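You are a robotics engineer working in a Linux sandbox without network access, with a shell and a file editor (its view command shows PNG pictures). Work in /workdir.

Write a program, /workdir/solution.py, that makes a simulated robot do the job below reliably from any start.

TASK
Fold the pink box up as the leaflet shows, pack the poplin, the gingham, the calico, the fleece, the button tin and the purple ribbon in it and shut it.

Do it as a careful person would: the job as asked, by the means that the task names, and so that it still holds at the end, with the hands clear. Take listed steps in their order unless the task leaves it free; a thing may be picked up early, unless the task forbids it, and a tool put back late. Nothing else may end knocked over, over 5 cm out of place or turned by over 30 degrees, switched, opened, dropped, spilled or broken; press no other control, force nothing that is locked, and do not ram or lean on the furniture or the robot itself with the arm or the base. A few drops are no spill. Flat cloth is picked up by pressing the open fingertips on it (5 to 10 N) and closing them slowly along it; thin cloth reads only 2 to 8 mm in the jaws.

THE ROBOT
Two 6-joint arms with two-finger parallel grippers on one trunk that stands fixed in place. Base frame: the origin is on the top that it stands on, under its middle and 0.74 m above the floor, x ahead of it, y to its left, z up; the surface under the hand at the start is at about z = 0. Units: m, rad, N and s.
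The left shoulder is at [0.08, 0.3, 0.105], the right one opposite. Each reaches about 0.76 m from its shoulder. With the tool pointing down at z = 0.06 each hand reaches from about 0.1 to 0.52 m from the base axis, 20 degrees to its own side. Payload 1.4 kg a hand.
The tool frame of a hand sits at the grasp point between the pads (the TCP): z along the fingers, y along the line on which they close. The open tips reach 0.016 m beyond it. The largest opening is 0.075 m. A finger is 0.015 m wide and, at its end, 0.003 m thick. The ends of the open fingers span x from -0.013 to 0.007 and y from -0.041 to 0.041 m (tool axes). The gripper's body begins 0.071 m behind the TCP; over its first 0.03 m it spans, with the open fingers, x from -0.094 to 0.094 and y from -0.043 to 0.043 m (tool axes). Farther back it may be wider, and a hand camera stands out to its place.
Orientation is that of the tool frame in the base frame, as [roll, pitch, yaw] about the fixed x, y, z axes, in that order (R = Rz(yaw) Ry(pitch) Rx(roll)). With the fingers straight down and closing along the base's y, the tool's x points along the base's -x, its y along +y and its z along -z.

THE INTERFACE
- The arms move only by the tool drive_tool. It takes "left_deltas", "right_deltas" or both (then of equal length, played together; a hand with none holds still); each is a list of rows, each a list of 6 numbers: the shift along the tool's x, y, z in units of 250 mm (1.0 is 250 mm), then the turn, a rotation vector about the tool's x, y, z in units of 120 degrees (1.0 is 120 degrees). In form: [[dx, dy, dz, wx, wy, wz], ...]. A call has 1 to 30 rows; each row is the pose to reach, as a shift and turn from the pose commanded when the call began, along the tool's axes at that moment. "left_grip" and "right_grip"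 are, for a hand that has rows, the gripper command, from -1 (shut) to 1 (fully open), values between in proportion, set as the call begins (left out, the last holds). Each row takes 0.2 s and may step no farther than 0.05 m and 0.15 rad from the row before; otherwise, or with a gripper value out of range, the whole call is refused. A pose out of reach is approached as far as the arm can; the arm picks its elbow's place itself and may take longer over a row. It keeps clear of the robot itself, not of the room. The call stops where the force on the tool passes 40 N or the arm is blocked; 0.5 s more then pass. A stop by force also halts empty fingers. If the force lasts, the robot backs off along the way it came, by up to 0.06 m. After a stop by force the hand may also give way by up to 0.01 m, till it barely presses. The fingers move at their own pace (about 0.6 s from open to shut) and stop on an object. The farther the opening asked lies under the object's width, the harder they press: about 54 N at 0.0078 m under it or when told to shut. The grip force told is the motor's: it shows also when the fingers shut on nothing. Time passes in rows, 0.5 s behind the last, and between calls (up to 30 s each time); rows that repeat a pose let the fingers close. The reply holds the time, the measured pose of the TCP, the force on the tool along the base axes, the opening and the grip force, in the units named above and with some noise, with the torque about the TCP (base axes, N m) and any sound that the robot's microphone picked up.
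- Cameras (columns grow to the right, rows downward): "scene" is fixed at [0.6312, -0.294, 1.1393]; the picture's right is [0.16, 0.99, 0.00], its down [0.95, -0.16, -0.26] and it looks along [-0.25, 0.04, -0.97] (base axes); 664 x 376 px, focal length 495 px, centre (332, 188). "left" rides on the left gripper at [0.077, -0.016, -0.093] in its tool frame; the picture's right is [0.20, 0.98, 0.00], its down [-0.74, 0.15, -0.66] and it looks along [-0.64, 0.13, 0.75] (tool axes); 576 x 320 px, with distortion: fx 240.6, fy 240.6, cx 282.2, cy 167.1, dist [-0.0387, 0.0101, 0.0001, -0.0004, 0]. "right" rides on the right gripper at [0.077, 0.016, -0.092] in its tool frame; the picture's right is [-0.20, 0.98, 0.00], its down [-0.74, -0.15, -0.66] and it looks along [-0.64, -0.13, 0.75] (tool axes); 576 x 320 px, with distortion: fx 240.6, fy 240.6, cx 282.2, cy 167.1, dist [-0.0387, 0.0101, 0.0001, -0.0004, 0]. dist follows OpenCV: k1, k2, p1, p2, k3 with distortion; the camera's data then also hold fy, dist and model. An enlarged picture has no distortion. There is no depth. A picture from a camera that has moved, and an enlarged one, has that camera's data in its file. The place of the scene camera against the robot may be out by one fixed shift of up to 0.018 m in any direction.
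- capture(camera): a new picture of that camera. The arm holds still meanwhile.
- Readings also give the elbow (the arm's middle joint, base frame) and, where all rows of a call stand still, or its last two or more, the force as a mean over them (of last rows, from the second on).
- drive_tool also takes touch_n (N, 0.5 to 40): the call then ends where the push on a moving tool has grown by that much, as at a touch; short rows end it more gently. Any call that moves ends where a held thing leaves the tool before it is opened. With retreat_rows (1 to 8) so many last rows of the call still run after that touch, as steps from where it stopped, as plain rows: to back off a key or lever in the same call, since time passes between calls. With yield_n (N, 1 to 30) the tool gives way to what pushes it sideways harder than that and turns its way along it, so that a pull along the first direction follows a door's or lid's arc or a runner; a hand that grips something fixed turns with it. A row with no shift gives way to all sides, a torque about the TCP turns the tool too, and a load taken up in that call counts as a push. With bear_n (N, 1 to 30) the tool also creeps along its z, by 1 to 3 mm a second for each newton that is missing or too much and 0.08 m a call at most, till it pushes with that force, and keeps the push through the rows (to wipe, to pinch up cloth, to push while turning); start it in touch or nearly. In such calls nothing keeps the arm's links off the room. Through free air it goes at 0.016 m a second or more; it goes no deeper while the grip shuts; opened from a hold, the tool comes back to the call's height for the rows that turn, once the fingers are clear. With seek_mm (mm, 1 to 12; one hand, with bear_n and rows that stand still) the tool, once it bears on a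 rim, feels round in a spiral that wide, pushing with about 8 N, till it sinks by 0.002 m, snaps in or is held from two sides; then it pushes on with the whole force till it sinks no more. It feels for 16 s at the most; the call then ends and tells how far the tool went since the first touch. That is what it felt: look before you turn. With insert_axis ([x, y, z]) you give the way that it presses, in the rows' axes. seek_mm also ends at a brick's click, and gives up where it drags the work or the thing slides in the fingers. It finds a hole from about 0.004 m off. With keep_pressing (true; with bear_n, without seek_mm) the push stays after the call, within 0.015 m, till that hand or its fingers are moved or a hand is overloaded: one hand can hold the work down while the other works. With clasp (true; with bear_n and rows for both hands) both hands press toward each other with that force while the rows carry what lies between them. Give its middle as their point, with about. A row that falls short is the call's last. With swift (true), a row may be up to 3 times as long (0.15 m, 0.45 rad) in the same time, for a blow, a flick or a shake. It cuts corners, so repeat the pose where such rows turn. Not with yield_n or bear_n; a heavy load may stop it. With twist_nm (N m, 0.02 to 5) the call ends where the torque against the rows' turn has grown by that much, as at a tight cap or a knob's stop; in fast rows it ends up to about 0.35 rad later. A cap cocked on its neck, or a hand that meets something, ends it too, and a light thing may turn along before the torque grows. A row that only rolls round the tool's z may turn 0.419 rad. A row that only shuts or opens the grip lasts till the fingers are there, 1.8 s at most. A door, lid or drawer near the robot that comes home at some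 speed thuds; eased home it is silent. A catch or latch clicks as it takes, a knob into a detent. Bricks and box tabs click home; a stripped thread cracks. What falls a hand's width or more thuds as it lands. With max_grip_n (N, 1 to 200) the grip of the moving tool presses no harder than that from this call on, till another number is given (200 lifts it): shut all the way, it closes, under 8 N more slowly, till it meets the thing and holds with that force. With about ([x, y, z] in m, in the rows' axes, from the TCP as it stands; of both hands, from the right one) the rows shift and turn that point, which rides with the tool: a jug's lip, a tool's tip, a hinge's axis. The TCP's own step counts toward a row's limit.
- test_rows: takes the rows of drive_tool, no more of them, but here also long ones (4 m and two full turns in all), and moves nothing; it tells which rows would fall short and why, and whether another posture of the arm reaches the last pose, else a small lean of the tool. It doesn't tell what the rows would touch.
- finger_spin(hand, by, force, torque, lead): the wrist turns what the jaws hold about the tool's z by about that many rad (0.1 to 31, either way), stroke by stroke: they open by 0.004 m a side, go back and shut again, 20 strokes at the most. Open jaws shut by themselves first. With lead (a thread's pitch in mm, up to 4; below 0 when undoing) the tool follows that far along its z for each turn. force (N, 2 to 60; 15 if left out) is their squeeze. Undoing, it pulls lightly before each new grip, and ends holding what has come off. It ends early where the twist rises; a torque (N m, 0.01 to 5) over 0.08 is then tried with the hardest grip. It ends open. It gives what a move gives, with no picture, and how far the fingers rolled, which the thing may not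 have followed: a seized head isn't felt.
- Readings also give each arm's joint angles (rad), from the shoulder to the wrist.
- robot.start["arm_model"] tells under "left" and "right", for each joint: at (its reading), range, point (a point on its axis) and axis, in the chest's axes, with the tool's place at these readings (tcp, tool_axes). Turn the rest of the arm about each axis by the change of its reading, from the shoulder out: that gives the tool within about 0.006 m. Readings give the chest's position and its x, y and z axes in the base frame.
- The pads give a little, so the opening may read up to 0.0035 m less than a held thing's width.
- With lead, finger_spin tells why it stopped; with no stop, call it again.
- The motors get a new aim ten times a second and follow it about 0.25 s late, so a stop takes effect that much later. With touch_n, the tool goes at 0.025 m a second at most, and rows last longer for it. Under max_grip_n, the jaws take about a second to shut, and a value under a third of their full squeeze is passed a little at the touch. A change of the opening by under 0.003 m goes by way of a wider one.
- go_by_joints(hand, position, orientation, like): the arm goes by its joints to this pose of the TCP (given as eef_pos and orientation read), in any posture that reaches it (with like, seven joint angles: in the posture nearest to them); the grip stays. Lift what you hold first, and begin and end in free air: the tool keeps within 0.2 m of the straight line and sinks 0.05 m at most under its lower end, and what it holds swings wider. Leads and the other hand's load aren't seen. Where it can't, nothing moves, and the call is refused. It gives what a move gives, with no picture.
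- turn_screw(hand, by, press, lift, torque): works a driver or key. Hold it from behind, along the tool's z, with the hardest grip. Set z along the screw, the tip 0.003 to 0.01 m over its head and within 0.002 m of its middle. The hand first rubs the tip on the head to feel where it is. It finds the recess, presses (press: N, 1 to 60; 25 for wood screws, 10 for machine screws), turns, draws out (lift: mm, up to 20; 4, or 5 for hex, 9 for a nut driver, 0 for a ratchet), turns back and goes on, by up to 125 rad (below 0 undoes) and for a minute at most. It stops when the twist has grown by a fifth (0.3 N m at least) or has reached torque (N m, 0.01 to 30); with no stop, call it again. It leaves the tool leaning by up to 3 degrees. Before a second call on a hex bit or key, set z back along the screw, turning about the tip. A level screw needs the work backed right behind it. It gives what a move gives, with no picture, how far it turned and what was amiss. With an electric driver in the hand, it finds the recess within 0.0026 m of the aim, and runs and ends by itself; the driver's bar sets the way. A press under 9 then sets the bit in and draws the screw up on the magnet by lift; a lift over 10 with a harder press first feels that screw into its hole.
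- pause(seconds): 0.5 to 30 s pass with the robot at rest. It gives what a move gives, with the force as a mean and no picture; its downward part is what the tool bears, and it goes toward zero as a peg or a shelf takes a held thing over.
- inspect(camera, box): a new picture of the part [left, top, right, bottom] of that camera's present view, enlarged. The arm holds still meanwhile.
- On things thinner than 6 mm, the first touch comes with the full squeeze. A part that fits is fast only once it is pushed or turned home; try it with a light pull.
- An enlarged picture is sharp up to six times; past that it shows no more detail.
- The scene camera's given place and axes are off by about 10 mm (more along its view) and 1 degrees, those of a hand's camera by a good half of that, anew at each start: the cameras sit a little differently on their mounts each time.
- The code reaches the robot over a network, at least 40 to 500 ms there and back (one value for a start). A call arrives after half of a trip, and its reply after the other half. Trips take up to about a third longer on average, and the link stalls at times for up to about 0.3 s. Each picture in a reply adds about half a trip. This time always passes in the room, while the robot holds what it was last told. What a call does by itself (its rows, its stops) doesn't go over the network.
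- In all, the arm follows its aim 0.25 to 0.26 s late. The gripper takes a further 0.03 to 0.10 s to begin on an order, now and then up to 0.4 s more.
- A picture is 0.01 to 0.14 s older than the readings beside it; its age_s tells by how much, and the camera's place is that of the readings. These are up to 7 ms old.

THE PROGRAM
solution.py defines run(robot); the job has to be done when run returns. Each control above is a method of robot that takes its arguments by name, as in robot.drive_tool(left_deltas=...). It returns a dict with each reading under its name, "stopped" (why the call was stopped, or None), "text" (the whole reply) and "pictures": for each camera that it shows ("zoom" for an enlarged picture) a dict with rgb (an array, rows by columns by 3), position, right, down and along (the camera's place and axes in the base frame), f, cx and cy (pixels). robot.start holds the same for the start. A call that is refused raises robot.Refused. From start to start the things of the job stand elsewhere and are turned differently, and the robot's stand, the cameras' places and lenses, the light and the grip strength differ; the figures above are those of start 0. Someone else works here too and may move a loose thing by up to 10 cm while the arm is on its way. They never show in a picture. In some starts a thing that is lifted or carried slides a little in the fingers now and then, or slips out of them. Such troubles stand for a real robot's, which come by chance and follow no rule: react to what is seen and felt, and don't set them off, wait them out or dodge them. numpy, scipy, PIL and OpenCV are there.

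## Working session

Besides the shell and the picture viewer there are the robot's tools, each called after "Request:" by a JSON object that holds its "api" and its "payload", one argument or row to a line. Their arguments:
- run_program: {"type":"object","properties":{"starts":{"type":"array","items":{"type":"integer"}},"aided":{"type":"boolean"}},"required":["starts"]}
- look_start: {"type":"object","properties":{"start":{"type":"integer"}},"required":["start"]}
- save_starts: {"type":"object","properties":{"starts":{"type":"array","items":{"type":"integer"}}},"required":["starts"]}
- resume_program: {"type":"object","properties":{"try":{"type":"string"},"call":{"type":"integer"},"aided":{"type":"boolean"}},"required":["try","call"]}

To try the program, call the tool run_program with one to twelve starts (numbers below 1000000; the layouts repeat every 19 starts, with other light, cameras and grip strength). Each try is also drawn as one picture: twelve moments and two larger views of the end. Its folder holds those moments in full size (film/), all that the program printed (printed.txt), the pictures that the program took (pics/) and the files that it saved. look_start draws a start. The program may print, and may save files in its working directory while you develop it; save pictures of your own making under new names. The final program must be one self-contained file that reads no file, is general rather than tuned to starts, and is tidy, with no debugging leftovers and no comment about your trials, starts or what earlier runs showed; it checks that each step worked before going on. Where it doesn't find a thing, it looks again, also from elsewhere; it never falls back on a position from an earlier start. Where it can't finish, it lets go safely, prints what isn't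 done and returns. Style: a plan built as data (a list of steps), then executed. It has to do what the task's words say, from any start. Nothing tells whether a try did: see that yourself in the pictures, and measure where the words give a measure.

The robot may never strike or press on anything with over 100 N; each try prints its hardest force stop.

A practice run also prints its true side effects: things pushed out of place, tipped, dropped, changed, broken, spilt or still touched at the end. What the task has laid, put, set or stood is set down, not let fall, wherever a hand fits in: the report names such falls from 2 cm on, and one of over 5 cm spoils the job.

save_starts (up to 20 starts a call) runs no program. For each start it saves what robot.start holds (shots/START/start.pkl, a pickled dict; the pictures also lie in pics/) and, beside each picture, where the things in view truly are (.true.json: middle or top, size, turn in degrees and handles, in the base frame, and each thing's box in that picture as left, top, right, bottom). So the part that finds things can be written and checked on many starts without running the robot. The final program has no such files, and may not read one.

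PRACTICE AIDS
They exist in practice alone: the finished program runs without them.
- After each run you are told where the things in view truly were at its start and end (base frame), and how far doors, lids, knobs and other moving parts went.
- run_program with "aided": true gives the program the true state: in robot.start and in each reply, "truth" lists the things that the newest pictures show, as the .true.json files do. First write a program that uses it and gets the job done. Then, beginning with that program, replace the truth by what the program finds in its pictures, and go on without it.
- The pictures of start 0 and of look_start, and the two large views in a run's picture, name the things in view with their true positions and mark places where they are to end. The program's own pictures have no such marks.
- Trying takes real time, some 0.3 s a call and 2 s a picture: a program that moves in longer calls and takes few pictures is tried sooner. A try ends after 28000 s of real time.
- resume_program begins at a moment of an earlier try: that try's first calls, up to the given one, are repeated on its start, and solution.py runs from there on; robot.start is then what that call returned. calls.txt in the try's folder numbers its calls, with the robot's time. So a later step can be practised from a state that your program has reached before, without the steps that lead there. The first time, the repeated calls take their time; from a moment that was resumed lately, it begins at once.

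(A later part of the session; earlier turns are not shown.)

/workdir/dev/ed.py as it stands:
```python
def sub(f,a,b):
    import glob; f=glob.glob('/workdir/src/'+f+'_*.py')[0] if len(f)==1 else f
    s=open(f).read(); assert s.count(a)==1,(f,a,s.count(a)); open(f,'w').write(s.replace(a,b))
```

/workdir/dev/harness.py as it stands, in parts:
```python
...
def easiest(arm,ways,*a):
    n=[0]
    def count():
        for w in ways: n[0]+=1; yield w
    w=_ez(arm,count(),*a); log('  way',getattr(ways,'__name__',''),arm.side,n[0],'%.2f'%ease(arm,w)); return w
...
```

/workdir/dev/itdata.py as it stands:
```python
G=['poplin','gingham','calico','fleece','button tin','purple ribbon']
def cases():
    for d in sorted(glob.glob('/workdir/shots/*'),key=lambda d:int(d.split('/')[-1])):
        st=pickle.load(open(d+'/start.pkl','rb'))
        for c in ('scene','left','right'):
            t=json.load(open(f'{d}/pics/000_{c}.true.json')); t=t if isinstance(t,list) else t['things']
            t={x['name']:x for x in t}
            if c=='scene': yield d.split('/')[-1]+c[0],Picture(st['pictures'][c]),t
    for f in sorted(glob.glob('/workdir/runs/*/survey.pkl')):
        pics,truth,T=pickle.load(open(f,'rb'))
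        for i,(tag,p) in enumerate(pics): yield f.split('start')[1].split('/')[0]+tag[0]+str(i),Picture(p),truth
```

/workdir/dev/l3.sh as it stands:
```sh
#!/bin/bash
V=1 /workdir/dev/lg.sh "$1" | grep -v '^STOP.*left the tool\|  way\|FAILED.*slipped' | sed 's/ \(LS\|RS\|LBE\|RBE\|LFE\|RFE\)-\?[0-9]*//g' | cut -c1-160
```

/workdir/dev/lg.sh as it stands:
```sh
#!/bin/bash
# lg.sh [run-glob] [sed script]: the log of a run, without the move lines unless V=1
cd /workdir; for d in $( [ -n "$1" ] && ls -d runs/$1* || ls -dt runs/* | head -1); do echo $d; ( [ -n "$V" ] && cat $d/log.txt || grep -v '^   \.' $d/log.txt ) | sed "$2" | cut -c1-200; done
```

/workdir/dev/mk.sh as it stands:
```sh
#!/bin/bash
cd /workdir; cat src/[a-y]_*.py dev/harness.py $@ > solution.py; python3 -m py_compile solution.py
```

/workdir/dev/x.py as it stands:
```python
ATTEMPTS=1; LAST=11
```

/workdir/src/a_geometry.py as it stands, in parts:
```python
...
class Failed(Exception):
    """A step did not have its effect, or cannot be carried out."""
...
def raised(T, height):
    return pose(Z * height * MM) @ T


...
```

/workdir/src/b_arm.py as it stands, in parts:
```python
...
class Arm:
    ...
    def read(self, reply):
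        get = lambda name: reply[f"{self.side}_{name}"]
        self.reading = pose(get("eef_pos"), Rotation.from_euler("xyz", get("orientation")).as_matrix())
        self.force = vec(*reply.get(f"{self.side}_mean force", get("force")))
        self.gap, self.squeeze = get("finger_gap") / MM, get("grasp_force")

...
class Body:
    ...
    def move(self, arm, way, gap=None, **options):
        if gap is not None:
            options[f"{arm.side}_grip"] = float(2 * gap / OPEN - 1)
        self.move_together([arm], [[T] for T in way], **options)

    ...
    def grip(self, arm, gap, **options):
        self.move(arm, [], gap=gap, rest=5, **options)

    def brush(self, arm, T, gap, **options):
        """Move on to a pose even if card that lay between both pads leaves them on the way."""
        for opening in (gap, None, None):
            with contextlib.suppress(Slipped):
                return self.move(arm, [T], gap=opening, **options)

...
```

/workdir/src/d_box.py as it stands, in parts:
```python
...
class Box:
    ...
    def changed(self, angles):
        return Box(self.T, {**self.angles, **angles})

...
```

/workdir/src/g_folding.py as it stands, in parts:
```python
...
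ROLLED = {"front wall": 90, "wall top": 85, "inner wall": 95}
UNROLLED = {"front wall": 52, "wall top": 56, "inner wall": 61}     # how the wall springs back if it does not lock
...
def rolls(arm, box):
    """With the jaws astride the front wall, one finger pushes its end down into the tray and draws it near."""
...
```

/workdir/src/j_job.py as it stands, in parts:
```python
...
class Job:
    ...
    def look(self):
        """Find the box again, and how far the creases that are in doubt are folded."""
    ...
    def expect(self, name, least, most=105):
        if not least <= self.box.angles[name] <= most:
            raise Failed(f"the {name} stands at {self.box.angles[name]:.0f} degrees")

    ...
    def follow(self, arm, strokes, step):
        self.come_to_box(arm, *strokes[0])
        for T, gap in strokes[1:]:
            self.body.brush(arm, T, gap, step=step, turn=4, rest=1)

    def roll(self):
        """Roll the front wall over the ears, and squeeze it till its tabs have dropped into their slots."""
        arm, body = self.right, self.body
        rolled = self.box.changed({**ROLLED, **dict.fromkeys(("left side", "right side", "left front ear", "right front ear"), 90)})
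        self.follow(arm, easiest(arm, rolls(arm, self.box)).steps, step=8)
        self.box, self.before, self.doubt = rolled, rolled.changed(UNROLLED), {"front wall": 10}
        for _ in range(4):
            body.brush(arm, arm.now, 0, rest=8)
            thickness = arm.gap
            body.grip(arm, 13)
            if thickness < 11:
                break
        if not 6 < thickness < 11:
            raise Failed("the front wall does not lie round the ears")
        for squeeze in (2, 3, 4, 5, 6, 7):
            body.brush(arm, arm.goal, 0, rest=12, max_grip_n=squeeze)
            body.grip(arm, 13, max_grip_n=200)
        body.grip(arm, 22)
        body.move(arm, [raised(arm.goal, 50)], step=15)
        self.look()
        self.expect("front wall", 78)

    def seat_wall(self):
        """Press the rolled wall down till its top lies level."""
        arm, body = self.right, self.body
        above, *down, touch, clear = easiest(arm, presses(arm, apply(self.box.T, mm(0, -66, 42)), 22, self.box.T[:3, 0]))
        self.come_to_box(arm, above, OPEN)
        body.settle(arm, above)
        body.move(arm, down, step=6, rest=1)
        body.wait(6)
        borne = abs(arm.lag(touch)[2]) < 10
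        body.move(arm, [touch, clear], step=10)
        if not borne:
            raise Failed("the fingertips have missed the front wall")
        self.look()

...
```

Request:
{"api": "resume_program", "payload": {
  "try": "086_start48",
  "call": 355,
  "aided": true
}}

```text
start 48: the program ran to its end; ended at 730 s after 39 calls; force stops 0; side effects: none; picture: runs/093_start48/film.png
truly, at the start (base frame, m): pink box middle [0.371, -0.375, 0.002], turned -161.0 degrees; poplin middle [0.372, 0.08, 0.016], turned -107.0 degrees; pink box inside top [0.371, -0.376, 0.003], turned -161.0 degrees; gingham middle [0.333, -0.025, 0.016], turned -112.0 degrees; calico middle [0.298, 0.107, 0.016], turned -113.0 degrees; fleece middle [0.259, 0.002, 0.016], turned -108.0 degrees; button tin middle [0.223, 0.128, 0.017], turned -110.0 degrees; purple ribbon middle [0.189, 0.034, 0.017], turned -110.0 degrees; pink box front wall middle [0.341, -0.288, 0.002], turned to -0.0 degrees (shut 90.0, open 0.0); pink box wall top middle [0.334, -0.267, 0.002], turned to -0.0 degrees (shut 90.0, open 0.0); pink box left front ear middle [0.455, -0.248, 0.002], turned to 0.0 degrees (shut 90.0, open 0.0); pink box inner wall middle [0.327, -0.246, 0.002], turned to 0.0 degrees (shut 90.0, open 0.0); pink box left side middle [0.485, -0.336, 0.002], turned to 0.0 degrees (shut 90.0, open 0.0); pink box back wall middle [0.4, -0.461, 0.002], turned to -0.0 degrees (shut 90.0, open 0.0); pink box left back ear middle [0.514, -0.421, 0.002], turned to 0.0 degrees (shut 90.0, open 0.0); pink box right side middle [0.256, -0.414, 0.002], turned to 0.0 degrees (shut 90.0, open 0.0)
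truly, at the end (base frame, m): pink box middle [0.358, -0.404, 0.002], turned -172.0 degrees; poplin middle [0.372, 0.08, 0.016], turned -107.0 degrees; pink box inside top [0.358, -0.405, 0.003], turned -172.0 degrees; gingham middle [0.333, -0.025, 0.016], turned -112.0 degrees; calico middle [0.298, 0.107, 0.016], turned -113.0 degrees; fleece middle [0.259, 0.002, 0.016], turned -108.0 degrees; button tin middle [0.223, 0.128, 0.017], turned -110.0 degrees; purple ribbon middle [0.189, 0.034, 0.017], turned -110.0 degrees; pink box inner wall middle [0.347, -0.33, 0.043], turned to 59.2 degrees (shut 90.0, open 0.0); pink box wall top middle [0.344, -0.31, 0.036], turned to 57.1 degrees (shut 90.0, open 0.0); pink box front wall middle [0.346, -0.321, 0.017], turned to 52.4 degrees (shut 90.0, open 0.0); pink box right side middle [0.257, -0.418, 0.021], turned to 88.4 degrees (shut 90.0, open 0.0); pink box left side middle [0.459, -0.389, 0.021], turned to 88.5 degrees (shut 90.0, open 0.0); pink box back wall middle [0.371, -0.494, 0.002], turned to 0.1 degrees (shut 90.0, open 0.0); pink box right back ear middle [0.265, -0.508, 0.021], turned to -14.4 degrees (shut 90.0, open 0.0); pink box left back ear middle [0.478, -0.477, 0.021], turned to -15.4 degrees (shut 90.0, open 0.0)
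truly, parts that move: pink box front wall turns from 90 (shut) to 0 (open) degrees: -0 at the start, -0 to 90.8 on the way, 52.4 at the end; pink box wall top turns from 90 (shut) to 0 (open) degrees: -0 at the start, -0 to 98.6 on the way, 57.1 at the end; pink box left front ear turns from 90 (shut) to 0 (open) degrees: 0 at the start, 0 to 91.5 on the way, 88.1 at the end; pink box inner wall turns from 90 (shut) to 0 (open) degrees: 0 at the start, 0 to 109.5 on the way, 59.2 at the end; pink box left side turns from 90 (shut) to 0 (open) degrees: 0 at the start, 0 to 90.4 on the way, 88.5 at the end; pink box back wall turns from 90 (shut) to 0 (open) degrees: -0 at the start, -1.4 to 1.9 on the way, 0.1 at the end; pink box left back ear turns from 90 (shut) to 0 (open) degrees: 0 at the start, -15.4 to 0 on the way, -15.4 at the end; pink box right side turns from 90 (shut) to 0 (open) degrees: 0 at the start, 0 to 90.5 on the way, 88.4 at the end
```

```bash
cd /workdir && dev/l3.sh | tail -n +14
```

```text
   . 370 brush r tip (-2 -60 17) lag (-6 3 15) F (-2 -1 10) gap 23.6/3.1 T[360 -399 -171.0 0] FW91 WT99 IW49
   . 371 brush r tip (-2 -61 10) lag (-8 3 17) F (-2 1 11) gap 23.6/3.5 T[360 -399 -171.0 0] FW91 WT98 IW54
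   . 372 brush r tip (-2 -61 11) lag (-2 0 1) F (0 1 1) gap 23.6/3.8 T[359 -399 -171.0 0] FW91 WT98 IW54
   . 373 brush r tip (-2 -56 16) lag (-0 5 5) F (-0 -2 3) gap 13.9/42.8 T[360 -408 -172.0 2] FW88 WT76 IW93 BW2
   . 374 grip r tip (-2 -57 14) lag (-0 5 3) F (-0 -0 2) gap 14.3/12.3 T[360 -408 -172.0 1] FW88 WT76 IW94
   . 375 brush r tip (-1 -57 14) lag (1 -0 0) F (-0 -0 -0) gap 8.5/36.0 T[360 -410 -171.0 2] FW90 WT71 IW110
   . 376 grip r tip (-1 -57 14) lag (1 -1 -0) F (1 -0 0) gap 13.2/3.8 T[360 -408 -171.0 0] FW89 WT71 IW101
   . 377 brush r tip (-1 -57 14) lag (1 -1 -0) F (0 -0 0) gap 13.2/3.1 T[360 -408 -171.0 0] FW89 WT72 IW100
   . 378 grip r tip (-1 -57 14) lag (1 -1 -0) F (1 -0 0) gap 13.2/3.3 T[360 -408 -171.0 0] FW89 WT72 IW100
   . 379 brush r tip (-1 -57 14) lag (1 -1 -0) F (1 -0 -0) gap 13.2/3.5 T[360 -408 -171.0 0] FW89 WT72 IW100
   . 380 grip r tip (-1 -57 14) lag (1 -1 -0) F (0 -0 0) gap 13.2/3.1 T[360 -408 -171.0 0] FW89 WT72 IW100
   . 381 brush r tip (-1 -57 14) lag (1 -1 -0) F (0 -0 -0) gap 13.2/2.9 T[360 -408 -171.0 0] FW89 WT72 IW100
   . 382 grip r tip (-1 -57 14) lag (1 -1 -0) F (0 0 -0) gap 13.2/3.1 T[360 -408 -171.0 0] FW89 WT72 IW100
   . 383 brush r tip (-1 -57 14) lag (1 -1 -0) F (0 -0 0) gap 13.2/3.7 T[360 -408 -171.0 0] FW89 WT72 IW100
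   . 384 grip r tip (-1 -57 14) lag (1 -1 -0) F (0 -0 0) gap 13.2/3.1 T[360 -408 -171.0 0] FW89 WT72 IW100
   . 385 brush r tip (-1 -57 14) lag (1 -1 0) F (1 -0 0) gap 12.9/3.5 T[360 -408 -171.0 0] FW89 WT72 IW100
   . 386 grip r tip (-1 -55 15) lag (0 1 1) F (0 0 0) gap 14.1/6.1 T[360 -410 -172.0 0] FW89 WT75 IW94
   . 387 brush r tip (-1 -55 15) lag (0 1 1) F (0 -0 0) gap 13.9/6.5 T[360 -410 -172.0 0] FW89 WT75 IW94
   . 388 grip r tip (-2 -55 15) lag (0 1 1) F (0 -0 0) gap 13.9/6.5 T[360 -410 -172.0 0] FW89 WT75 IW94
   . 389 grip r tip (-2 -56 16) lag (0 1 2) F (0 0 0) gap 22.2/1.3 T[360 -407 -172.0 0] FW87 WT73 IW82
   . 390 roll r tip (0 -57 61) lag (2 0 -3) F (1 0 -1) gap 22.3/1.9 T[358 -404 -172.0 8] FW87 WT72 IW80
 fit 394 0.68 d5/0.6 E[354 -396 -172.7] FW66 | T[358 -404 -172.0 0] FW52 WT57 IW59
FAILED 394 expect the front wall stands at 66 degrees
Trace expect:1409 < roll:1515 < carry_out:1778 <run_path>.Failed: the front wall stands at 66 degrees
```

```bash
cd /workdir && python3 - <<'E'
exec(open('dev/ed.py').read())
sub('j','''        for squeeze in (2, 3, 4, 5, 6, 7):
            body.brush(arm, arm.goal, 0, rest=12, max_grip_n=squeeze)
            body.grip(arm, 13, max_grip_n=200)
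''','''        for gap in (9, 8.5, 8, 7.5, 7, 6, 5):
            body.brush(arm, arm.goal, gap, rest=10)
            body.grip(arm, 13)
''')
E
dev/mk.sh dev/x.py
```

```text
(no output)
```

Request:
{"api": "resume_program", "payload": {
  "try": "086_start48",
  "call": 355,
  "aided": true
}}

```text
start 48: the program ran to its end; ended at 750 s after 53 calls; force stops 0; side effects: none; picture: runs/094_start48/film.png
truly, at the start (base frame, m): pink box middle [0.371, -0.375, 0.002], turned -161.0 degrees; poplin middle [0.372, 0.08, 0.016], turned -107.0 degrees; pink box inside top [0.371, -0.376, 0.003], turned -161.0 degrees; gingham middle [0.333, -0.025, 0.016], turned -112.0 degrees; calico middle [0.298, 0.107, 0.016], turned -113.0 degrees; fleece middle [0.259, 0.002, 0.016], turned -108.0 degrees; button tin middle [0.223, 0.128, 0.017], turned -110.0 degrees; purple ribbon middle [0.189, 0.034, 0.017], turned -110.0 degrees; pink box front wall middle [0.341, -0.288, 0.002], turned to -0.0 degrees (shut 90.0, open 0.0); pink box wall top middle [0.334, -0.267, 0.002], turned to -0.0 degrees (shut 90.0, open 0.0); pink box left front ear middle [0.455, -0.248, 0.002], turned to 0.0 degrees (shut 90.0, open 0.0); pink box inner wall middle [0.327, -0.246, 0.002], turned to 0.0 degrees (shut 90.0, open 0.0); pink box left side middle [0.485, -0.336, 0.002], turned to 0.0 degrees (shut 90.0, open 0.0); pink box back wall middle [0.4, -0.461, 0.002], turned to -0.0 degrees (shut 90.0, open 0.0); pink box left back ear middle [0.514, -0.421, 0.002], turned to 0.0 degrees (shut 90.0, open 0.0); pink box right side middle [0.256, -0.414, 0.002], turned to 0.0 degrees (shut 90.0, open 0.0)
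truly, at the end (base frame, m): pink box middle [0.359, -0.407, 0.002], turned -171.0 degrees; poplin middle [0.372, 0.08, 0.016], turned -107.0 degrees; pink box inside top [0.359, -0.408, 0.003], turned -171.0 degrees; gingham middle [0.333, -0.025, 0.016], turned -112.0 degrees; calico middle [0.298, 0.107, 0.016], turned -113.0 degrees; fleece middle [0.259, 0.002, 0.016], turned -108.0 degrees; button tin middle [0.223, 0.128, 0.017], turned -110.0 degrees; purple ribbon middle [0.189, 0.034, 0.017], turned -110.0 degrees; pink box wall top middle [0.348, -0.339, 0.041], turned to 88.5 degrees (shut 90.0, open 0.0); pink box front wall middle [0.348, -0.336, 0.021], turned to 89.2 degrees (shut 90.0, open 0.0); pink box right side middle [0.258, -0.423, 0.021], turned to 88.8 degrees (shut 90.0, open 0.0); pink box left side middle [0.46, -0.391, 0.021], turned to 88.8 degrees (shut 90.0, open 0.0); pink box back wall middle [0.373, -0.497, 0.002], turned to -0.1 degrees (shut 90.0, open 0.0); pink box right back ear middle [0.267, -0.512, 0.021], turned to -14.4 degrees (shut 90.0, open 0.0); pink box left back ear middle [0.48, -0.479, 0.021], turned to -15.4 degrees (shut 90.0, open 0.0); pink box lid middle [0.387, -0.582, 0.002], turned to 0.1 degrees (shut 90.0, open 0.0)
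truly, parts that move: pink box front wall turns from 90 (shut) to 0 (open) degrees: -0 at the start, -0 to 90.8 on the way, 89.2 at the end; pink box wall top turns from 90 (shut) to 0 (open) degrees: -0 at the start, -0 to 98.5 on the way, 88.5 at the end; pink box left front ear turns from 90 (shut) to 0 (open) degrees: 0 at the start, 0 to 92.1 on the way, 89.5 at the end; pink box inner wall turns from 90 (shut) to 0 (open) degrees: 0 at the start, 0 to 108.2 on the way, 90.5 at the end; pink box left side turns from 90 (shut) to 0 (open) degrees: 0 at the start, 0 to 90.4 on the way, 88.8 at the end; pink box back wall turns from 90 (shut) to 0 (open) degrees: -0 at the start, -0.3 to 0.4 on the way, -0.1 at the end; pink box left back ear turns from 90 (shut) to 0 (open) degrees: 0 at the start, -15.4 to 0 on the way, -15.4 at the end; pink box right side turns from 90 (shut) to 0 (open) degrees: 0 at the start, 0 to 90.5 on the way, 88.8 at the end
```

```bash
cd /workdir && dev/l3.sh | tail -n +14
```

```text
   . 370 brush r tip (-2 -60 15) lag (-6 4 13) F (-2 0 8) gap 26.0/2.5 T[359 -399 -172.0 0] FW91 WT98 IW46
   . 371 brush r tip (-1 -61 7) lag (-7 4 13) F (1 -6 9) gap 23.1/33.7 T[359 -399 -172.0 0] FW89 WT96 IW61
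   . 372 brush r tip (-0 -61 8) lag (-0 1 -2) F (1 -0 -1) gap 23.4/2.7 T[358 -400 -172.0 0] FW88 WT87 IW71
   . 373 brush r tip (0 -60 9) lag (0 0 1) F (-0 -0 0) gap 8.5/50.1 T[360 -407 -171.0 0] FW90 WT72 IW108
   . 374 grip r tip (1 -60 9) lag (1 1 1) F (0 -0 0) gap 13.8/9.1 T[359 -406 -171.0 0] FW89 WT72 IW99
   . 375 brush r tip (-0 -61 10) lag (0 0 0) F (0 -1 0) gap 13.0/0.7 T[359 -405 -171.0 0] FW89 WT71 IW103
   . 376 brush r tip (0 -60 9) lag (0 1 0) F (0 -0 0) gap 10.3/8.9 T[359 -407 -171.0 0] FW90 WT70 IW108
   . 377 grip r tip (0 -60 9) lag (0 1 0) F (-0 -0 0) gap 12.9/0.0 T[359 -407 -171.0 0] FW90 WT75 IW104
   . 378 brush r tip (0 -60 9) lag (0 1 0) F (-0 -0 0) gap 9.3/7.5 T[359 -408 -171.0 0] FW90 WT76 IW104
   . 379 grip r tip (-0 -60 9) lag (-0 1 0) F (-0 -0 0) gap 13.3/0.1 T[359 -408 -171.0 0] FW89 WT76 IW102
   . 380 brush r tip (-0 -60 9) lag (-0 0 0) F (1 -0 0) gap 8.9/32.1 T[359 -408 -171.0 0] FW90 WT77 IW103
   . 381 grip r tip (0 -60 8) lag (0 1 -0) F (0 -0 0) gap 12.7/0.2 T[359 -407 -171.0 0] FW89 WT77 IW102
   . 382 brush r tip (0 -60 8) lag (0 1 -0) F (-0 0 0) gap 8.7/34.1 T[359 -408 -171.0 0] FW90 WT78 IW103
   . 383 grip r tip (0 -60 8) lag (0 1 -0) F (0 -0 -0) gap 12.7/0.0 T[359 -407 -171.0 0] FW89 WT78 IW101
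   . 384 brush r tip (0 -60 8) lag (0 1 -1) F (0 -0 0) gap 8.7/33.0 T[359 -408 -171.0 0] FW90 WT78 IW102
   . 385 grip r tip (0 -60 8) lag (0 1 -1) F (-0 -0 -0) gap 12.7/0.0 T[359 -407 -171.0 0] FW89 WT78 IW100
   . 386 brush r tip (0 -60 8) lag (0 0 -1) F (0 -0 0) gap 8.7/36.0 T[359 -407 -171.0 0] FW90 WT79 IW102
   . 387 grip r tip (0 -60 8) lag (0 0 -1) F (0 0 -0) gap 12.7/0.0 T[359 -407 -171.0 0] FW89 WT78 IW100
   . 388 brush r tip (0 -60 8) lag (0 0 -1) F (-0 -0 0) gap 8.7/34.3 T[359 -407 -171.0 0] FW90 WT79 IW102
   . 389 grip r tip (0 -60 8) lag (0 0 -1) F (0 0 -0) gap 12.7/0.0 T[359 -407 -171.0 0] FW89 WT79 IW100
   . 390 grip r tip (0 -60 8) lag (1 0 -1) F (0 -0 0) gap 21.7/0.0 T[359 -407 -171.0 0] FW89 WT79 IW100
   . 391 roll r tip (1 -61 56) lag (1 -0 -2) F (0 0 -1) gap 21.7/0.1 T[359 -407 -171.0 0] FW89 WT79 IW100
 fit 395 0.92 d8/0.1 E[355 -408 -172.2] FW91 | T[359 -407 -171.0 0] FW89 WT79 IW100
== 10 roll the front wall in call 396 t 731.4
  chk 400 0.89 d0/0.1 E[355 -408 -172.1] | T[359 -407 -171.0 0] FW89 WT79 IW100
NOTE 401 heard: click, click
   . 401 seat_wall r tip (2 -66 39) lag (-18 -5 34) F (0 -1 19) gap 74.8/0.1 T[359 -407 -171.0 0] FW89 WT87 IW92
   . 403 seat_wall r tip (1 -68 69) lag (1 1 -3) F (0 -0 -1) gap 75.0/0.0 T[359 -407 -171.0 0] FW89 WT88 IW90
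 fit 407 0.91 d1/0.3 E[355 -407 -171.9] | T[359 -407 -171.0 0] FW89 WT88 IW90
== 11 press the front wall home call 408 t 750.0
```

```bash
cd /workdir && python3 - <<'E'
exec(open('dev/ed.py').read())
s=open('src/j_job.py').read()
a=s.index('    def roll(self):'); b=s.index('    def seat_wall(self):')
s=s[:a]+'''    def roll(self):
        """Roll the front wall over the ears, and squeeze it till its tabs drop into their slots and hold it."""
        arm, body = self.right, self.body
        if self.box.angles["front wall"] >= 78:
            return
        rolled = self.box.changed({**ROLLED, **dict.fromkeys(("left side", "right side", "left front ear", "right front ear"), 90)})
        self.follow(arm, easiest(arm, rolls(arm, self.box)).steps, step=8)
        self.box, self.before, self.doubt = rolled, rolled.changed(UNROLLED), {"front wall": 10}
        for gap in (0, 9, 0, 9.5, 0, 8.6, 0, 10) * 3:
            body.brush(arm, arm.now, gap, rest=10)
            thickness = arm.gap
            body.grip(arm, 14)
            if arm.squeeze < 1.2:
                break
        body.grip(arm, 22 if arm.squeeze < 1.2 else 60)
        body.move(arm, [raised(arm.goal, 50)], step=15)
        if not 6 < thickness < 12:
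            raise Failed("the front wall does not lie round the ears")
        self.look()
        self.expect("front wall", 78)

'''+s[b:]
open('src/j_job.py','w').write(s)
sub('j','''        if not borne:
            raise Failed("the fingertips have missed the front wall")
''','''        if not borne or body.clicks < 2:
            raise Failed("the front wall's tabs have not clicked home")
''')
E
for s in 38 47 42; do echo "--- $s"; awk '/^== 0 /{p=1} /^== 1 /{p=0} p' runs/086_start$s/log.txt | grep -v '  way\|chk' | cut -c1-130 | sed 's/gap 7[45].[0-9]//' | head -22; done; cat dev/t6.py; python3 dev/t6.py | tail -30
```

```text
--- 38
== 0 find the blank call 76 t 130.7
   . 81 slide r tip (42 -30 2) lag (-37 -1 12) F (-4 -0 8)  T[325 -232 -177.0 0]
   . 82 slide r tip (41 -29 43) lag (-1 -1 -0) F (1 0 -1)  T[325 -232 -177.0 0]
 fit 89 0.94 d0/0.1 E[328 -238 -177.9] | T[325 -232 -177.0 0]
   . 94 slide r tip (11 41 2) lag (-35 6 13) F (-2 1 6)  T[318 -227 -177.0 0]
   . 95 slide r tip (13 44 42) lag (1 0 -1) F (2 1 -1)  T[318 -226 -177.0 0]
 fit 102 0.93 d2/0.5 E[321 -232 -177.5] | T[318 -226 -177.0 0]
   . 107 slide r tip (1 48 2) lag (-10 3 11) F (-0 -0 7)  T[318 -226 -177.0 0]
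   . 108 slide r tip (0 50 40) lag (0 -0 -3) F (1 1 -0)  T[318 -226 -177.0 0]
 fit 115 0.94 d2/0.5 E[320 -232 -177.5] | T[318 -226 -177.0 0]
   . 120 slide r tip (3 49 2) lag (-8 3 11) F (1 0 7)  T[318 -226 -177.0 0]
   . 121 slide r tip (2 51 41) lag (2 1 -2) F (2 -0 -0)  T[318 -226 -177.0 0]
 fit 128 0.93 d2/0.5 E[321 -232 -177.5] | T[318 -226 -177.0 0]
   . 133 slide r tip (1 49 2) lag (-10 3 11) F (-0 0 7)  T[318 -226 -177.0 0]
   . 134 slide r tip (0 51 41) lag (0 1 -2) F (-0 -0 -1)  T[318 -226 -177.0 0]
 fit 141 0.93 d2/0.5 E[321 -232 -177.5] | T[318 -226 -177.0 0]
   . 146 slide r tip (0 48 2) lag (-11 3 11) F (0 -0 9)  T[318 -226 -177.0 0]
   . 147 slide r tip (0 50 42) lag (0 0 -1) F (1 1 -1)  T[318 -226 -177.0 0]
 fit 154 0.95 d2/0.6 E[321 -232 -177.4] | T[318 -226 -177.0 0]
   . 159 slide r tip (0 49 2) lag (-11 3 11) F (1 0 7)  T[318 -226 -177.0 0]
   . 160 slide r tip (0 50 42) lag (0 -0 -1) F (2 -0 -1)  T[318 -226 -177.0 0]
 fit 167 0.92 d2/0.6 E[321 -232 -177.4] | T[318 -226 -177.0 0]
--- 47
== 0 find the blank call 78 t 161.3
   . 83 slide r tip (-116 -20 2) lag (19 14 10) F (4 1 6)  T[347 -327 168.0 0]
   . 84 slide r tip (-115 -17 40) lag (0 2 -3) F (1 0 -0)  T[347 -327 168.0 0]
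 fit 90 0.93 d2/0.1 E[341 -323 168.1] | T[347 -327 168.0 0]
   . 96 slide r tip (-23 37 2) lag (21 5 8) F (4 0 6)  T[367 -323 168.0 0]
   . 97 slide r tip (-22 39 41) lag (0 -1 -2) F (1 -0 -2)  T[367 -323 168.0 0]
 fit 103 0.94 d1/0.0 E[361 -319 168.0] | T[367 -323 168.0 0]
   . 108 slide r tip (0 52 2) lag (-4 -8 11) F (1 -4 7)  T[368 -326 168.0 0]
   . 109 slide r tip (0 50 42) lag (0 0 -1) F (0 -0 -1)  T[368 -326 168.0 0]
 fit 115 0.93 d2/0.3 E[361 -322 168.3] | T[368 -326 168.0 0]
   . 120 slide r tip (0 46 2) lag (-5 -8 11) F (0 -2 6)  T[368 -323 169.0 0]
   . 121 slide r tip (2 44 42) lag (1 0 -1) F (0 0 0)  T[368 -323 169.0 0]
 fit 127 0.94 d0/0.4 E[362 -319 168.4] | T[368 -323 169.0 0]
   . 132 slide r tip (4 53 3) lag (-19 -9 12) F (-1 -2 6)  T[365 -325 169.0 0]
   . 133 slide r tip (7 52 43) lag (1 0 -0) F (-0 -0 -1)  T[365 -325 169.0 0]
 fit 139 0.93 d2/0.4 E[359 -321 168.4] | T[365 -325 169.0 0]
   . 144 slide r tip (0 46 3) lag (-5 -8 11) F (-1 -3 7)  T[366 -322 169.0 0]
   . 145 slide r tip (0 43 42) lag (-1 -1 -1) F (0 -0 -0)  T[366 -322 169.0 0]
 fit 151 0.93 d2/0.5 E[360 -318 168.5] | T[366 -322 169.0 0]
   . 156 slide r tip (-0 50 2) lag (-5 -9 10) F (1 -4 8)  T[366 -323 169.0 0]
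   . 157 slide r tip (-0 49 42) lag (-0 -1 -1) F (-0 -0 0)  T[366 -323 169.0 0]
 fit 163 0.93 d2/0.4 E[360 -319 168.4] | T[366 -323 169.0 0]
--- 42
== 0 find the blank call 76 t 127.0
   . 81 slide r tip (53 55 1) lag (-14 4 5) F (-3 -0 6)  T[270 -195 82.0 0]
   . 82 slide r tip (51 56 44) lag (-2 -2 1) F (-0 0 -0)  T[270 -195 82.0 0]
 fit 89 0.92 d3/1.0 E[263 -185 83.0] | T[270 -195 82.0 0]
FAILED 89 easiest the work is out of the right arm's reach
 fit 93 0.92 d0/0.0 E[264 -185 83.0] | T[270 -195 82.0 0]
FAILED 93 easiest the work is out of the right arm's reach
 fit 97 0.92 d0/0.1 E[263 -185 83.1] | T[270 -195 82.0 0]
FAILED 97 easiest the work is out of the right arm's reach
 fit 101 0.92 d0/0.0 E[263 -185 83.1] | T[270 -195 82.0 0]
FAILED 101 easiest the work is out of the right arm's reach
 fit 105 0.93 d0/0.0 E[263 -185 83.1] | T[270 -195 82.0 0]
FAILED 105 easiest the work is out of the right arm's reach
 fit 109 0.92 d0/0.0 E[263 -185 83.1] | T[270 -195 82.0 0]
FAILED 109 easiest the work is out of the right arm's reach
Trace easiest:868 < easiest:1880 < slide:1415 < turn_blank:1433 < slide_to_edge:1441 < carry_out:1780 <run_path>.Failed: the work 
import pickle,numpy as np
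o=[]
for s in range(98):
    d=pickle.load(open(f'/workdir/shots/{s}/start.pkl','rb')); p=d['pictures']['scene']; r=d['pictures']['right']
    v=np.array(p['position'])-(.32,-.1,0)
    o.append((np.degrees(np.arcsin(v[2]/np.linalg.norm(v))),s,np.round(p['position'],2),p['f'],p['rgb'].shape[:2],r['f']))
o.sort(key=lambda t:t[0])
print(' '.join('%d:%.0f'%(t[1],t[0]) for t in o))
for t in o[:14]+o[20::15]: print('%.0f'%t[0],*t[1:])
print(min(t[3] for t in o),max(t[3] for t in o),min(t[5] for t in o),max(t[5] for t in o))
open('/tmp/low.txt','w').write(' '.join(f'shots/{t[1]}/pics/000_scene.png' for t in o[:12]))
41:16 90:19 62:19 71:20 92:20 43:23 54:37 79:39 75:39 52:41 55:41 23:41 58:42 76:42 91:44 10:45 5:46 38:46 81:46 14:47 78:48 26:48 18:49 34:50 24:50 2:51 93:51 97:53 74:55 60:56 17:57 33:57 53:58 80:59 42:60 8:63 16:64 69:65 12:66 59:67 3:67 96:67 72:67 36:68 40:68 11:68 27:68 20:68 21:69 15:69 22:69 87:69 65:69 64:70 32:70 50:70 86:70 89:70 35:70 31:70 6:70 25:70 57:71 73:71 48:71 85:71 56:71 19:71 4:71 83:71 37:71 61:71 13:71 70:71 45:72 0:72 49:72 1:72 51:72 95:73 67:73 63:73 46:73 68:73 29:73 77:74 7:74 84:74 47:74 88:74 9:74 28:75 94:75 39:75 30:75 82:77 44:77 66:77
16 41 [1.73 0.8  0.48] 516.5 (376, 664) 240.6
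19 90 [1.67 0.83 0.55] 516.5 (376, 664) 240.6
19 62 [1.55 0.93 0.55] 516.5 (376, 664) 240.6
20 71 [2.24 0.8  0.76] 516.5 (376, 664) 240.6
20 92 [1.16 1.22 0.56] 516.5 (376, 664) 240.6
23 43 [1.32 0.59 0.51] 516.5 (376, 664) 240.6
37 54 [1.03 0.69 0.8 ] 516.5 (376, 664) 240.6
39 79 [0.93 0.42 0.66] 516.5 (376, 664) 240.6
39 75 [ 0.99 -0.66  0.72] 447.0 (376, 664) 240.6
41 52 [1.84 0.77 1.5 ] 516.5 (376, 664) 240.6
41 55 [1.31 0.83 1.17] 516.5 (376, 664) 240.6
41 23 [0.86 0.45 0.67] 501.6 (376, 664) 240.6
42 58 [0.85 0.42 0.68] 516.5 (376, 664) 240.6
42 76 [0.87 0.46 0.71] 489.1 (376, 664) 240.6
48 78 [1.34 0.65 1.39] 516.5 (376, 664) 240.6
63 8 [ 0.53 -0.63  1.12] 389.0 (376, 664) 240.6
69 22 [ 0.85 -0.26  1.45] 516.5 (376, 664) 240.6
71 85 [ 0.69 -0.2   1.1 ] 516.5 (376, 664) 240.6
73 67 [ 0.67 -0.15  1.15] 495.2 (376, 664) 240.6
77 82 [ 0.58 -0.18  1.19] 490.2 (376, 664) 240.6
270.2 516.5 240.6 240.6
```

```bash
cd /workdir && cat dev/t7.py /tmp/r.py dev/t3.py dev/load.py dev/it3.py; grep -h ' cal \| edge' runs/086*/log.txt | cut -c1-170; ls runs/086_start41 | head -30; ls runs/086_start41/pics | head -70 | tr '\n' ' '; cat runs/086_start41/pics/0*_right.json | head -c 900
```

```text
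# evaluate look fits offline: t7.py variant
exec(open('/workdir/dev/load.py').read())
cv2.setNumThreads(1)
V=sys.argv[1]
def pic(d):
    p=Picture(d)
    if V!='0':
        white=p.rgb.min(2)>225
        other={'a':-1,'b':-.25,'c':0}[V[0]]
        p.evidence=np.float32(np.where(p.pink,1,np.where(p.green,-1,np.where(white,0,other)))*(1-p.hidden))
    return p
out=[]
for f in sorted(glob.glob('/workdir/runs/08[46]*/fit_*.pkl')):
    d=pickle.load(open(f,'rb'))
    if d['by'] not in('look','<genexpr>') or not d['doubt']: continue
    if all(d['truth'][n] is None for n in d['doubt']) or list(d['doubt'])==['back wall']: continue
    b,sh=Box(d['T'],d['angles']).fitted([pic(p) for p in d['pics']],d['doubt'],d['moved'])
    for n in d['doubt']:
        if d['truth'][n] is not None: out.append((f[14:-4],n,d['angles'][n],b.angles[n],d['truth'][n],sh))
pickle.dump(out,open(f'/tmp/t7_{V}.pkl','wb'))
import pickle,numpy as np
for V in '0abc':
    o=pickle.load(open(f'/tmp/t7_{V}.pkl','rb')); o=[r for r in o if abs(r[2]-r[4])<25]
    print(V,len(o))
    for n in sorted({r[1] for r in o}):
        e=np.array([r[3]-r[4] for r in o if r[1]==n]); print('  %s %.1f±%.1f[%.0f,%.0f]'%(n,np.median(e),e.std(),e.min(),e.max()),end='')
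    print(); print([(r[0],r[1],int(r[2]),int(r[3]),int(r[4])) for r in o if abs(r[3]-r[4])>11])
exec(open('/workdir/dev/load.py').read()); exec(open('/workdir/dev/itdata.py').read())
for tag,p,t in cases():
    if tag[-1]=='s' and int(tag[:-1])>18:
        T,s=find_blank(p); b,sh=Box(T).fitted([p],{},5); print(tag,'%.2f %.2f %.0f %.0f'%(s,sh,norm(b.T[:2,3]-t['pink box']['centre'][:2])*1e3,wrap(yaw_of(b.T)-t['pink box']['yaw'])),end=' | ')
import glob,pickle,json,time,sys
for _f in sorted(glob.glob('/workdir/src/[a-y]_*.py')): exec(compile(open(_f).read(),_f,'exec'))
np.set_printoptions(precision=2,suppress=True,linewidth=200)
exec(open('/workdir/dev/load.py').read()); exec(open('/workdir/dev/itdata.py').read())
t0=time.time()
for tag,p,t in cases():
    o=[]; sc='s' in tag
    if sys.argv[1]=='s' and not sc or sys.argv[1]=='h' and sc: continue
    for it in things_to_pack():
        if it.name not in t: o.append(None); continue
        c=vec(*t[it.name]['centre'][:2],.008)
        T,s=it.seen_in(p,vec(.3,0,.008),(.25,.5)) if sc else it.seen_in(p,c,.12)
        o.append(((T[:2,3]-c[:2])*1e3,wrap(yaw_of(T)-t[it.name]['yaw'],180),s))
    m=np.median([x[0] for x in o if x and x[2]>.15] or [[0,0]],0)
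    print('%5s'%tag,' | '.join('%3.0f %3.0f %.2f'%(norm(x[0]-m),x[1],x[2]) if x else ' '*12 for x in o))
print(time.time()-t0)
 cal right 11 [ 6.   6.   0.3 -0.  -0.7  0.8  0.   0.2 -0.3  1.1  0.3 -2.9 -4.5  0.4  8.2  0.3 -0.4  0.2] rms 0.62
 cal left 8 [ 6.1  1.8  1.8  0.2 -0.7  0.6  0.   0.3  0.2  0.5 -0.7  2.6 -3.7 -3.2 -1.3  0.2  0.1 -0.2] rms 1.10
 edge 0.490
 cal right 12 [10.1 -8.   3.3  0.1 -0.7 -0.8 -0.  -0.1  0.7  1.  -0.5 -0.8  4.1 -0.2 -3.   0.4 -0.1 -0. ] rms 0.71
 cal left 9 [10.1 -0.1 -0.   0.5 -1.2  0.2  0.   0.1  0.4 -1.1  2.5  1.1 -4.2 -0.5  1.8  0.4 -0.1 -0. ] rms 0.87
 edge 0.490
 cal right 12 [ 1.1  3.6 -0.6 -0.1 -0.5 -1.3 -0.   0.  -0.1  1.  -1.  -4.2  6.6 -0.8 -1.5  0.3 -0.1 -0.7] rms 0.94
 cal left 8 [-10.3   4.4   0.6  -0.1  -0.8  -1.1  -0.    0.1  -0.3  -1.5  -0.3   0.9   1.1  -2.3  -5.2   0.4  -0.   -0.4] rms 0.61
 edge 0.482
 cal right 11 [ 11.4 -10.6   0.5   0.1  -0.8  -1.5  -0.    0.1   0.4   1.8  -0.9   3.3   5.6   2.1  -3.   -0.   -0.4  -0. ] rms 0.75
 cal left 6 [-15.1  -1.4   1.4  -0.3  -0.7   0.1  -0.   -0.2  -0.3  -5.5   2.3   0.5  -0.2   1.6  -6.3  -0.1   0.4   0.5] rms 1.38
 edge 0.486
 cal right 12 [-11.2  13.6  -1.1   0.2  -0.9   1.7   0.    0.4  -0.9  -0.5   2.1  -0.3   8.    3.7  -7.3  -0.1  -0.   -0.1] rms 0.71
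 cal left 9 [-1.5 18.7  3.8 -0.2 -1.1  1.3  0.   0.5  0.3 -0.   1.2 -8.2  0.4  1.4 -4.8  0.4  0.5 -0.2] rms 0.75
 edge 0.482
 cal right 12 [-16.4  -9.    2.1  -0.1  -0.4  -0.8  -0.   -0.3   0.3  -2.4  -1.1   2.    2.5   2.7  -3.9   0.6  -0.1  -0.2] rms 0.79
 cal left 9 [ 1.  -5.1 -0.2  0.4 -1.5 -0.9 -0.   0.2  0.7  1.2  0.2  1.   0.9  3.6 -5.5 -0.2  0.6  0.2] rms 0.77
 edge 0.478
 cal right 12 [-14.    4.6   3.1  -0.1  -0.6  -0.1  -0.    0.2  -0.1  -1.9  -0.4  -3.4  -2.5  -1.7   4.6   0.1   0.2  -0.2] rms 0.79
 cal left 8 [13.3  5.8 -0.7  0.1 -1.   0.1  0.   0.6 -0.1  3.6  0.3  1.9  1.4  2.7  0.9  0.4  0.1 -0.5] rms 0.82
 edge 0.482
 cal right 11 [-1.3 -3.   5.5 -0.2 -1.5 -1.  -0.   0.5  0.3 -0.3 -0.9 -1.5  0.7  1.5  7.   0.3 -0.2 -0.3] rms 0.76
 cal left 9 [  6.1   0.6   2.   -0.1  -1.1  -0.7   0.    0.2   0.2   1.7   1.1   0.7   6.3   2.8 -11.5   0.3   0.2  -0.1] rms 1.04
 edge 0.534
 cal right 8 [-0.1 -3.7  4.3 -0.1 -1.2 -0.9 -0.   0.8  0.   0.8 -0.   0.  -0.3  0.9 -1.3 -0.   0.3  0.2] rms 0.86
 cal left 9 [ 7.4 -2.6 -3.6 -0.1 -0.6 -0.8 -0.  -0.4  0.1  2.9 -0.1 -1.6  6.6 -4.3 -8.   0.3  0.4 -0.1] rms 0.97
 edge 0.530
 cal right 12 [ 10.  -14.1   3.5  -0.1  -1.7   0.7   0.    0.9  -0.1   1.8  -2.7  -2.    0.6  -9.3   5.3   0.1  -0.5  -0.6] rms 0.81
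 cal left 9 [ 12.5 -10.3  -2.8   0.2  -1.2   1.2   0.   -0.4   0.5   2.2  -0.3   3.   -3.6   0.2   8.5  -0.4  -0.   -0.6] rms 0.69
 edge 0.538
 cal right 11 [ 17.2 -14.1   0.1  -0.1  -0.8   0.9   0.    0.1   0.2   2.7  -2.4   2.7   0.4   1.2   1.3   0.2  -0.2   0.1] rms 0.79
 cal left 9 [ 4.  -7.1  7.6 -0.  -1.   1.5  0.   0.2  1.2 -1.5  0.6  2.4 -1.3 -4.8  5.3  0.3 -0.7 -0.3] rms 0.89
 edge 0.498
calls.txt
film
film.png
fit_0003.pkl
fit_0003_0.jpg
fit_0042.pkl
fit_0042_0.jpg
fit_0071.pkl
fit_0071_0.jpg
fit_0080.pkl
fit_0080_0.jpg
fit_0080_1.jpg
fit_0089.pkl
fit_0089_0.jpg
fit_0089_1.jpg
fit_0093.pkl
fit_0093_0.jpg
fit_0093_1.jpg
fit_0101.pkl
fit_0101_0.jpg
fit_0101_1.jpg
fit_0105.pkl
fit_0105_0.jpg
fit_0105_1.jpg
fit_0113.pkl
fit_0113_0.jpg
fit_0113_1.jpg
fit_0117.pkl
fit_0117_0.jpg
fit_0117_1.jpg
000_left.json 000_left.png 000_right.json 000_right.png 000_scene.json 000_scene.png 003_scene.json 003_scene.png 007_right.json 007_right.png 011_right.json 011_right.png 014_right.json 014_right.png 018_right.json 018_right.png 022_right.json 022_right.png 026_right.json 026_right.png 030_right.json 030_right.png 035_right.json 035_right.png 039_right.json 039_right.png 043_right.json 043_right.png 046_right.json 046_right.png 050_right.json 050_right.png 053_scene.json 053_scene.png 057_left.json 057_left.png 060_left.json 060_left.png 064_left.json 064_left.png 068_left.json 068_left.png 072_left.json 072_left.png 075_left.json 075_left.png 079_left.json 079_left.png 083_left.json 083_left.png 087_left.json 087_left.png 089_scene.json 089_scene.png 091_scene.json 091_scene.png 093_right.json 093_right.png 098_right.json 098_right.png 099_scene.json 099_scene.png 105_scene.json 105_scene.png 107_scene.json 107_scene.png 109_right.json 109_right.png 112_right.json 112_right.png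 {"position": [0.3218, -0.2818, 0.2155], "right": [0.1976, 0.9803, -0.0021], "down": [0.7582, -0.1515, 0.6342], "along": [0.6214, -0.1269, -0.7732], "f": 240.6, "cx": 282.2, "cy": 167.1, "fy": 240.6, "dist": [-0.0387, 0.0101, 0.0001, -0.0004, 0], "model": "radial", "age_s": 0.028}{"position": [0.2386, -0.231, 0.207], "right": [0.589, 0.8052, -0.0697], "down": [0.7664, -0.529, 0.3644], "along": [0.2566, -0.2681, -0.9286], "f": 240.6, "cx": 282.2, "cy": 167.1, "fy": 240.6, "dist": [-0.0387, 0.0101, 0.0001, -0.0004, 0], "model": "radial", "age_s": 0.034}{"position": [0.2642, -0.184, 0.2353], "right": [0.9982, 0.0603, 0.0011], "down": [0.045, -0.7579, 0.6508], "along": [0.0401, -0.6496, -0.7592], "f": 240.6, "cx": 282.2, "cy": 167.1, "fy": 240.6, "dist": [-0.0387, 0.0101, 0.0001, -0.0004, 0], "model": "radial", "age_s": 0.037}{"position": [0.2924, -0.1467, 0.2073], "right": [0.9319, -0.3561, 
```

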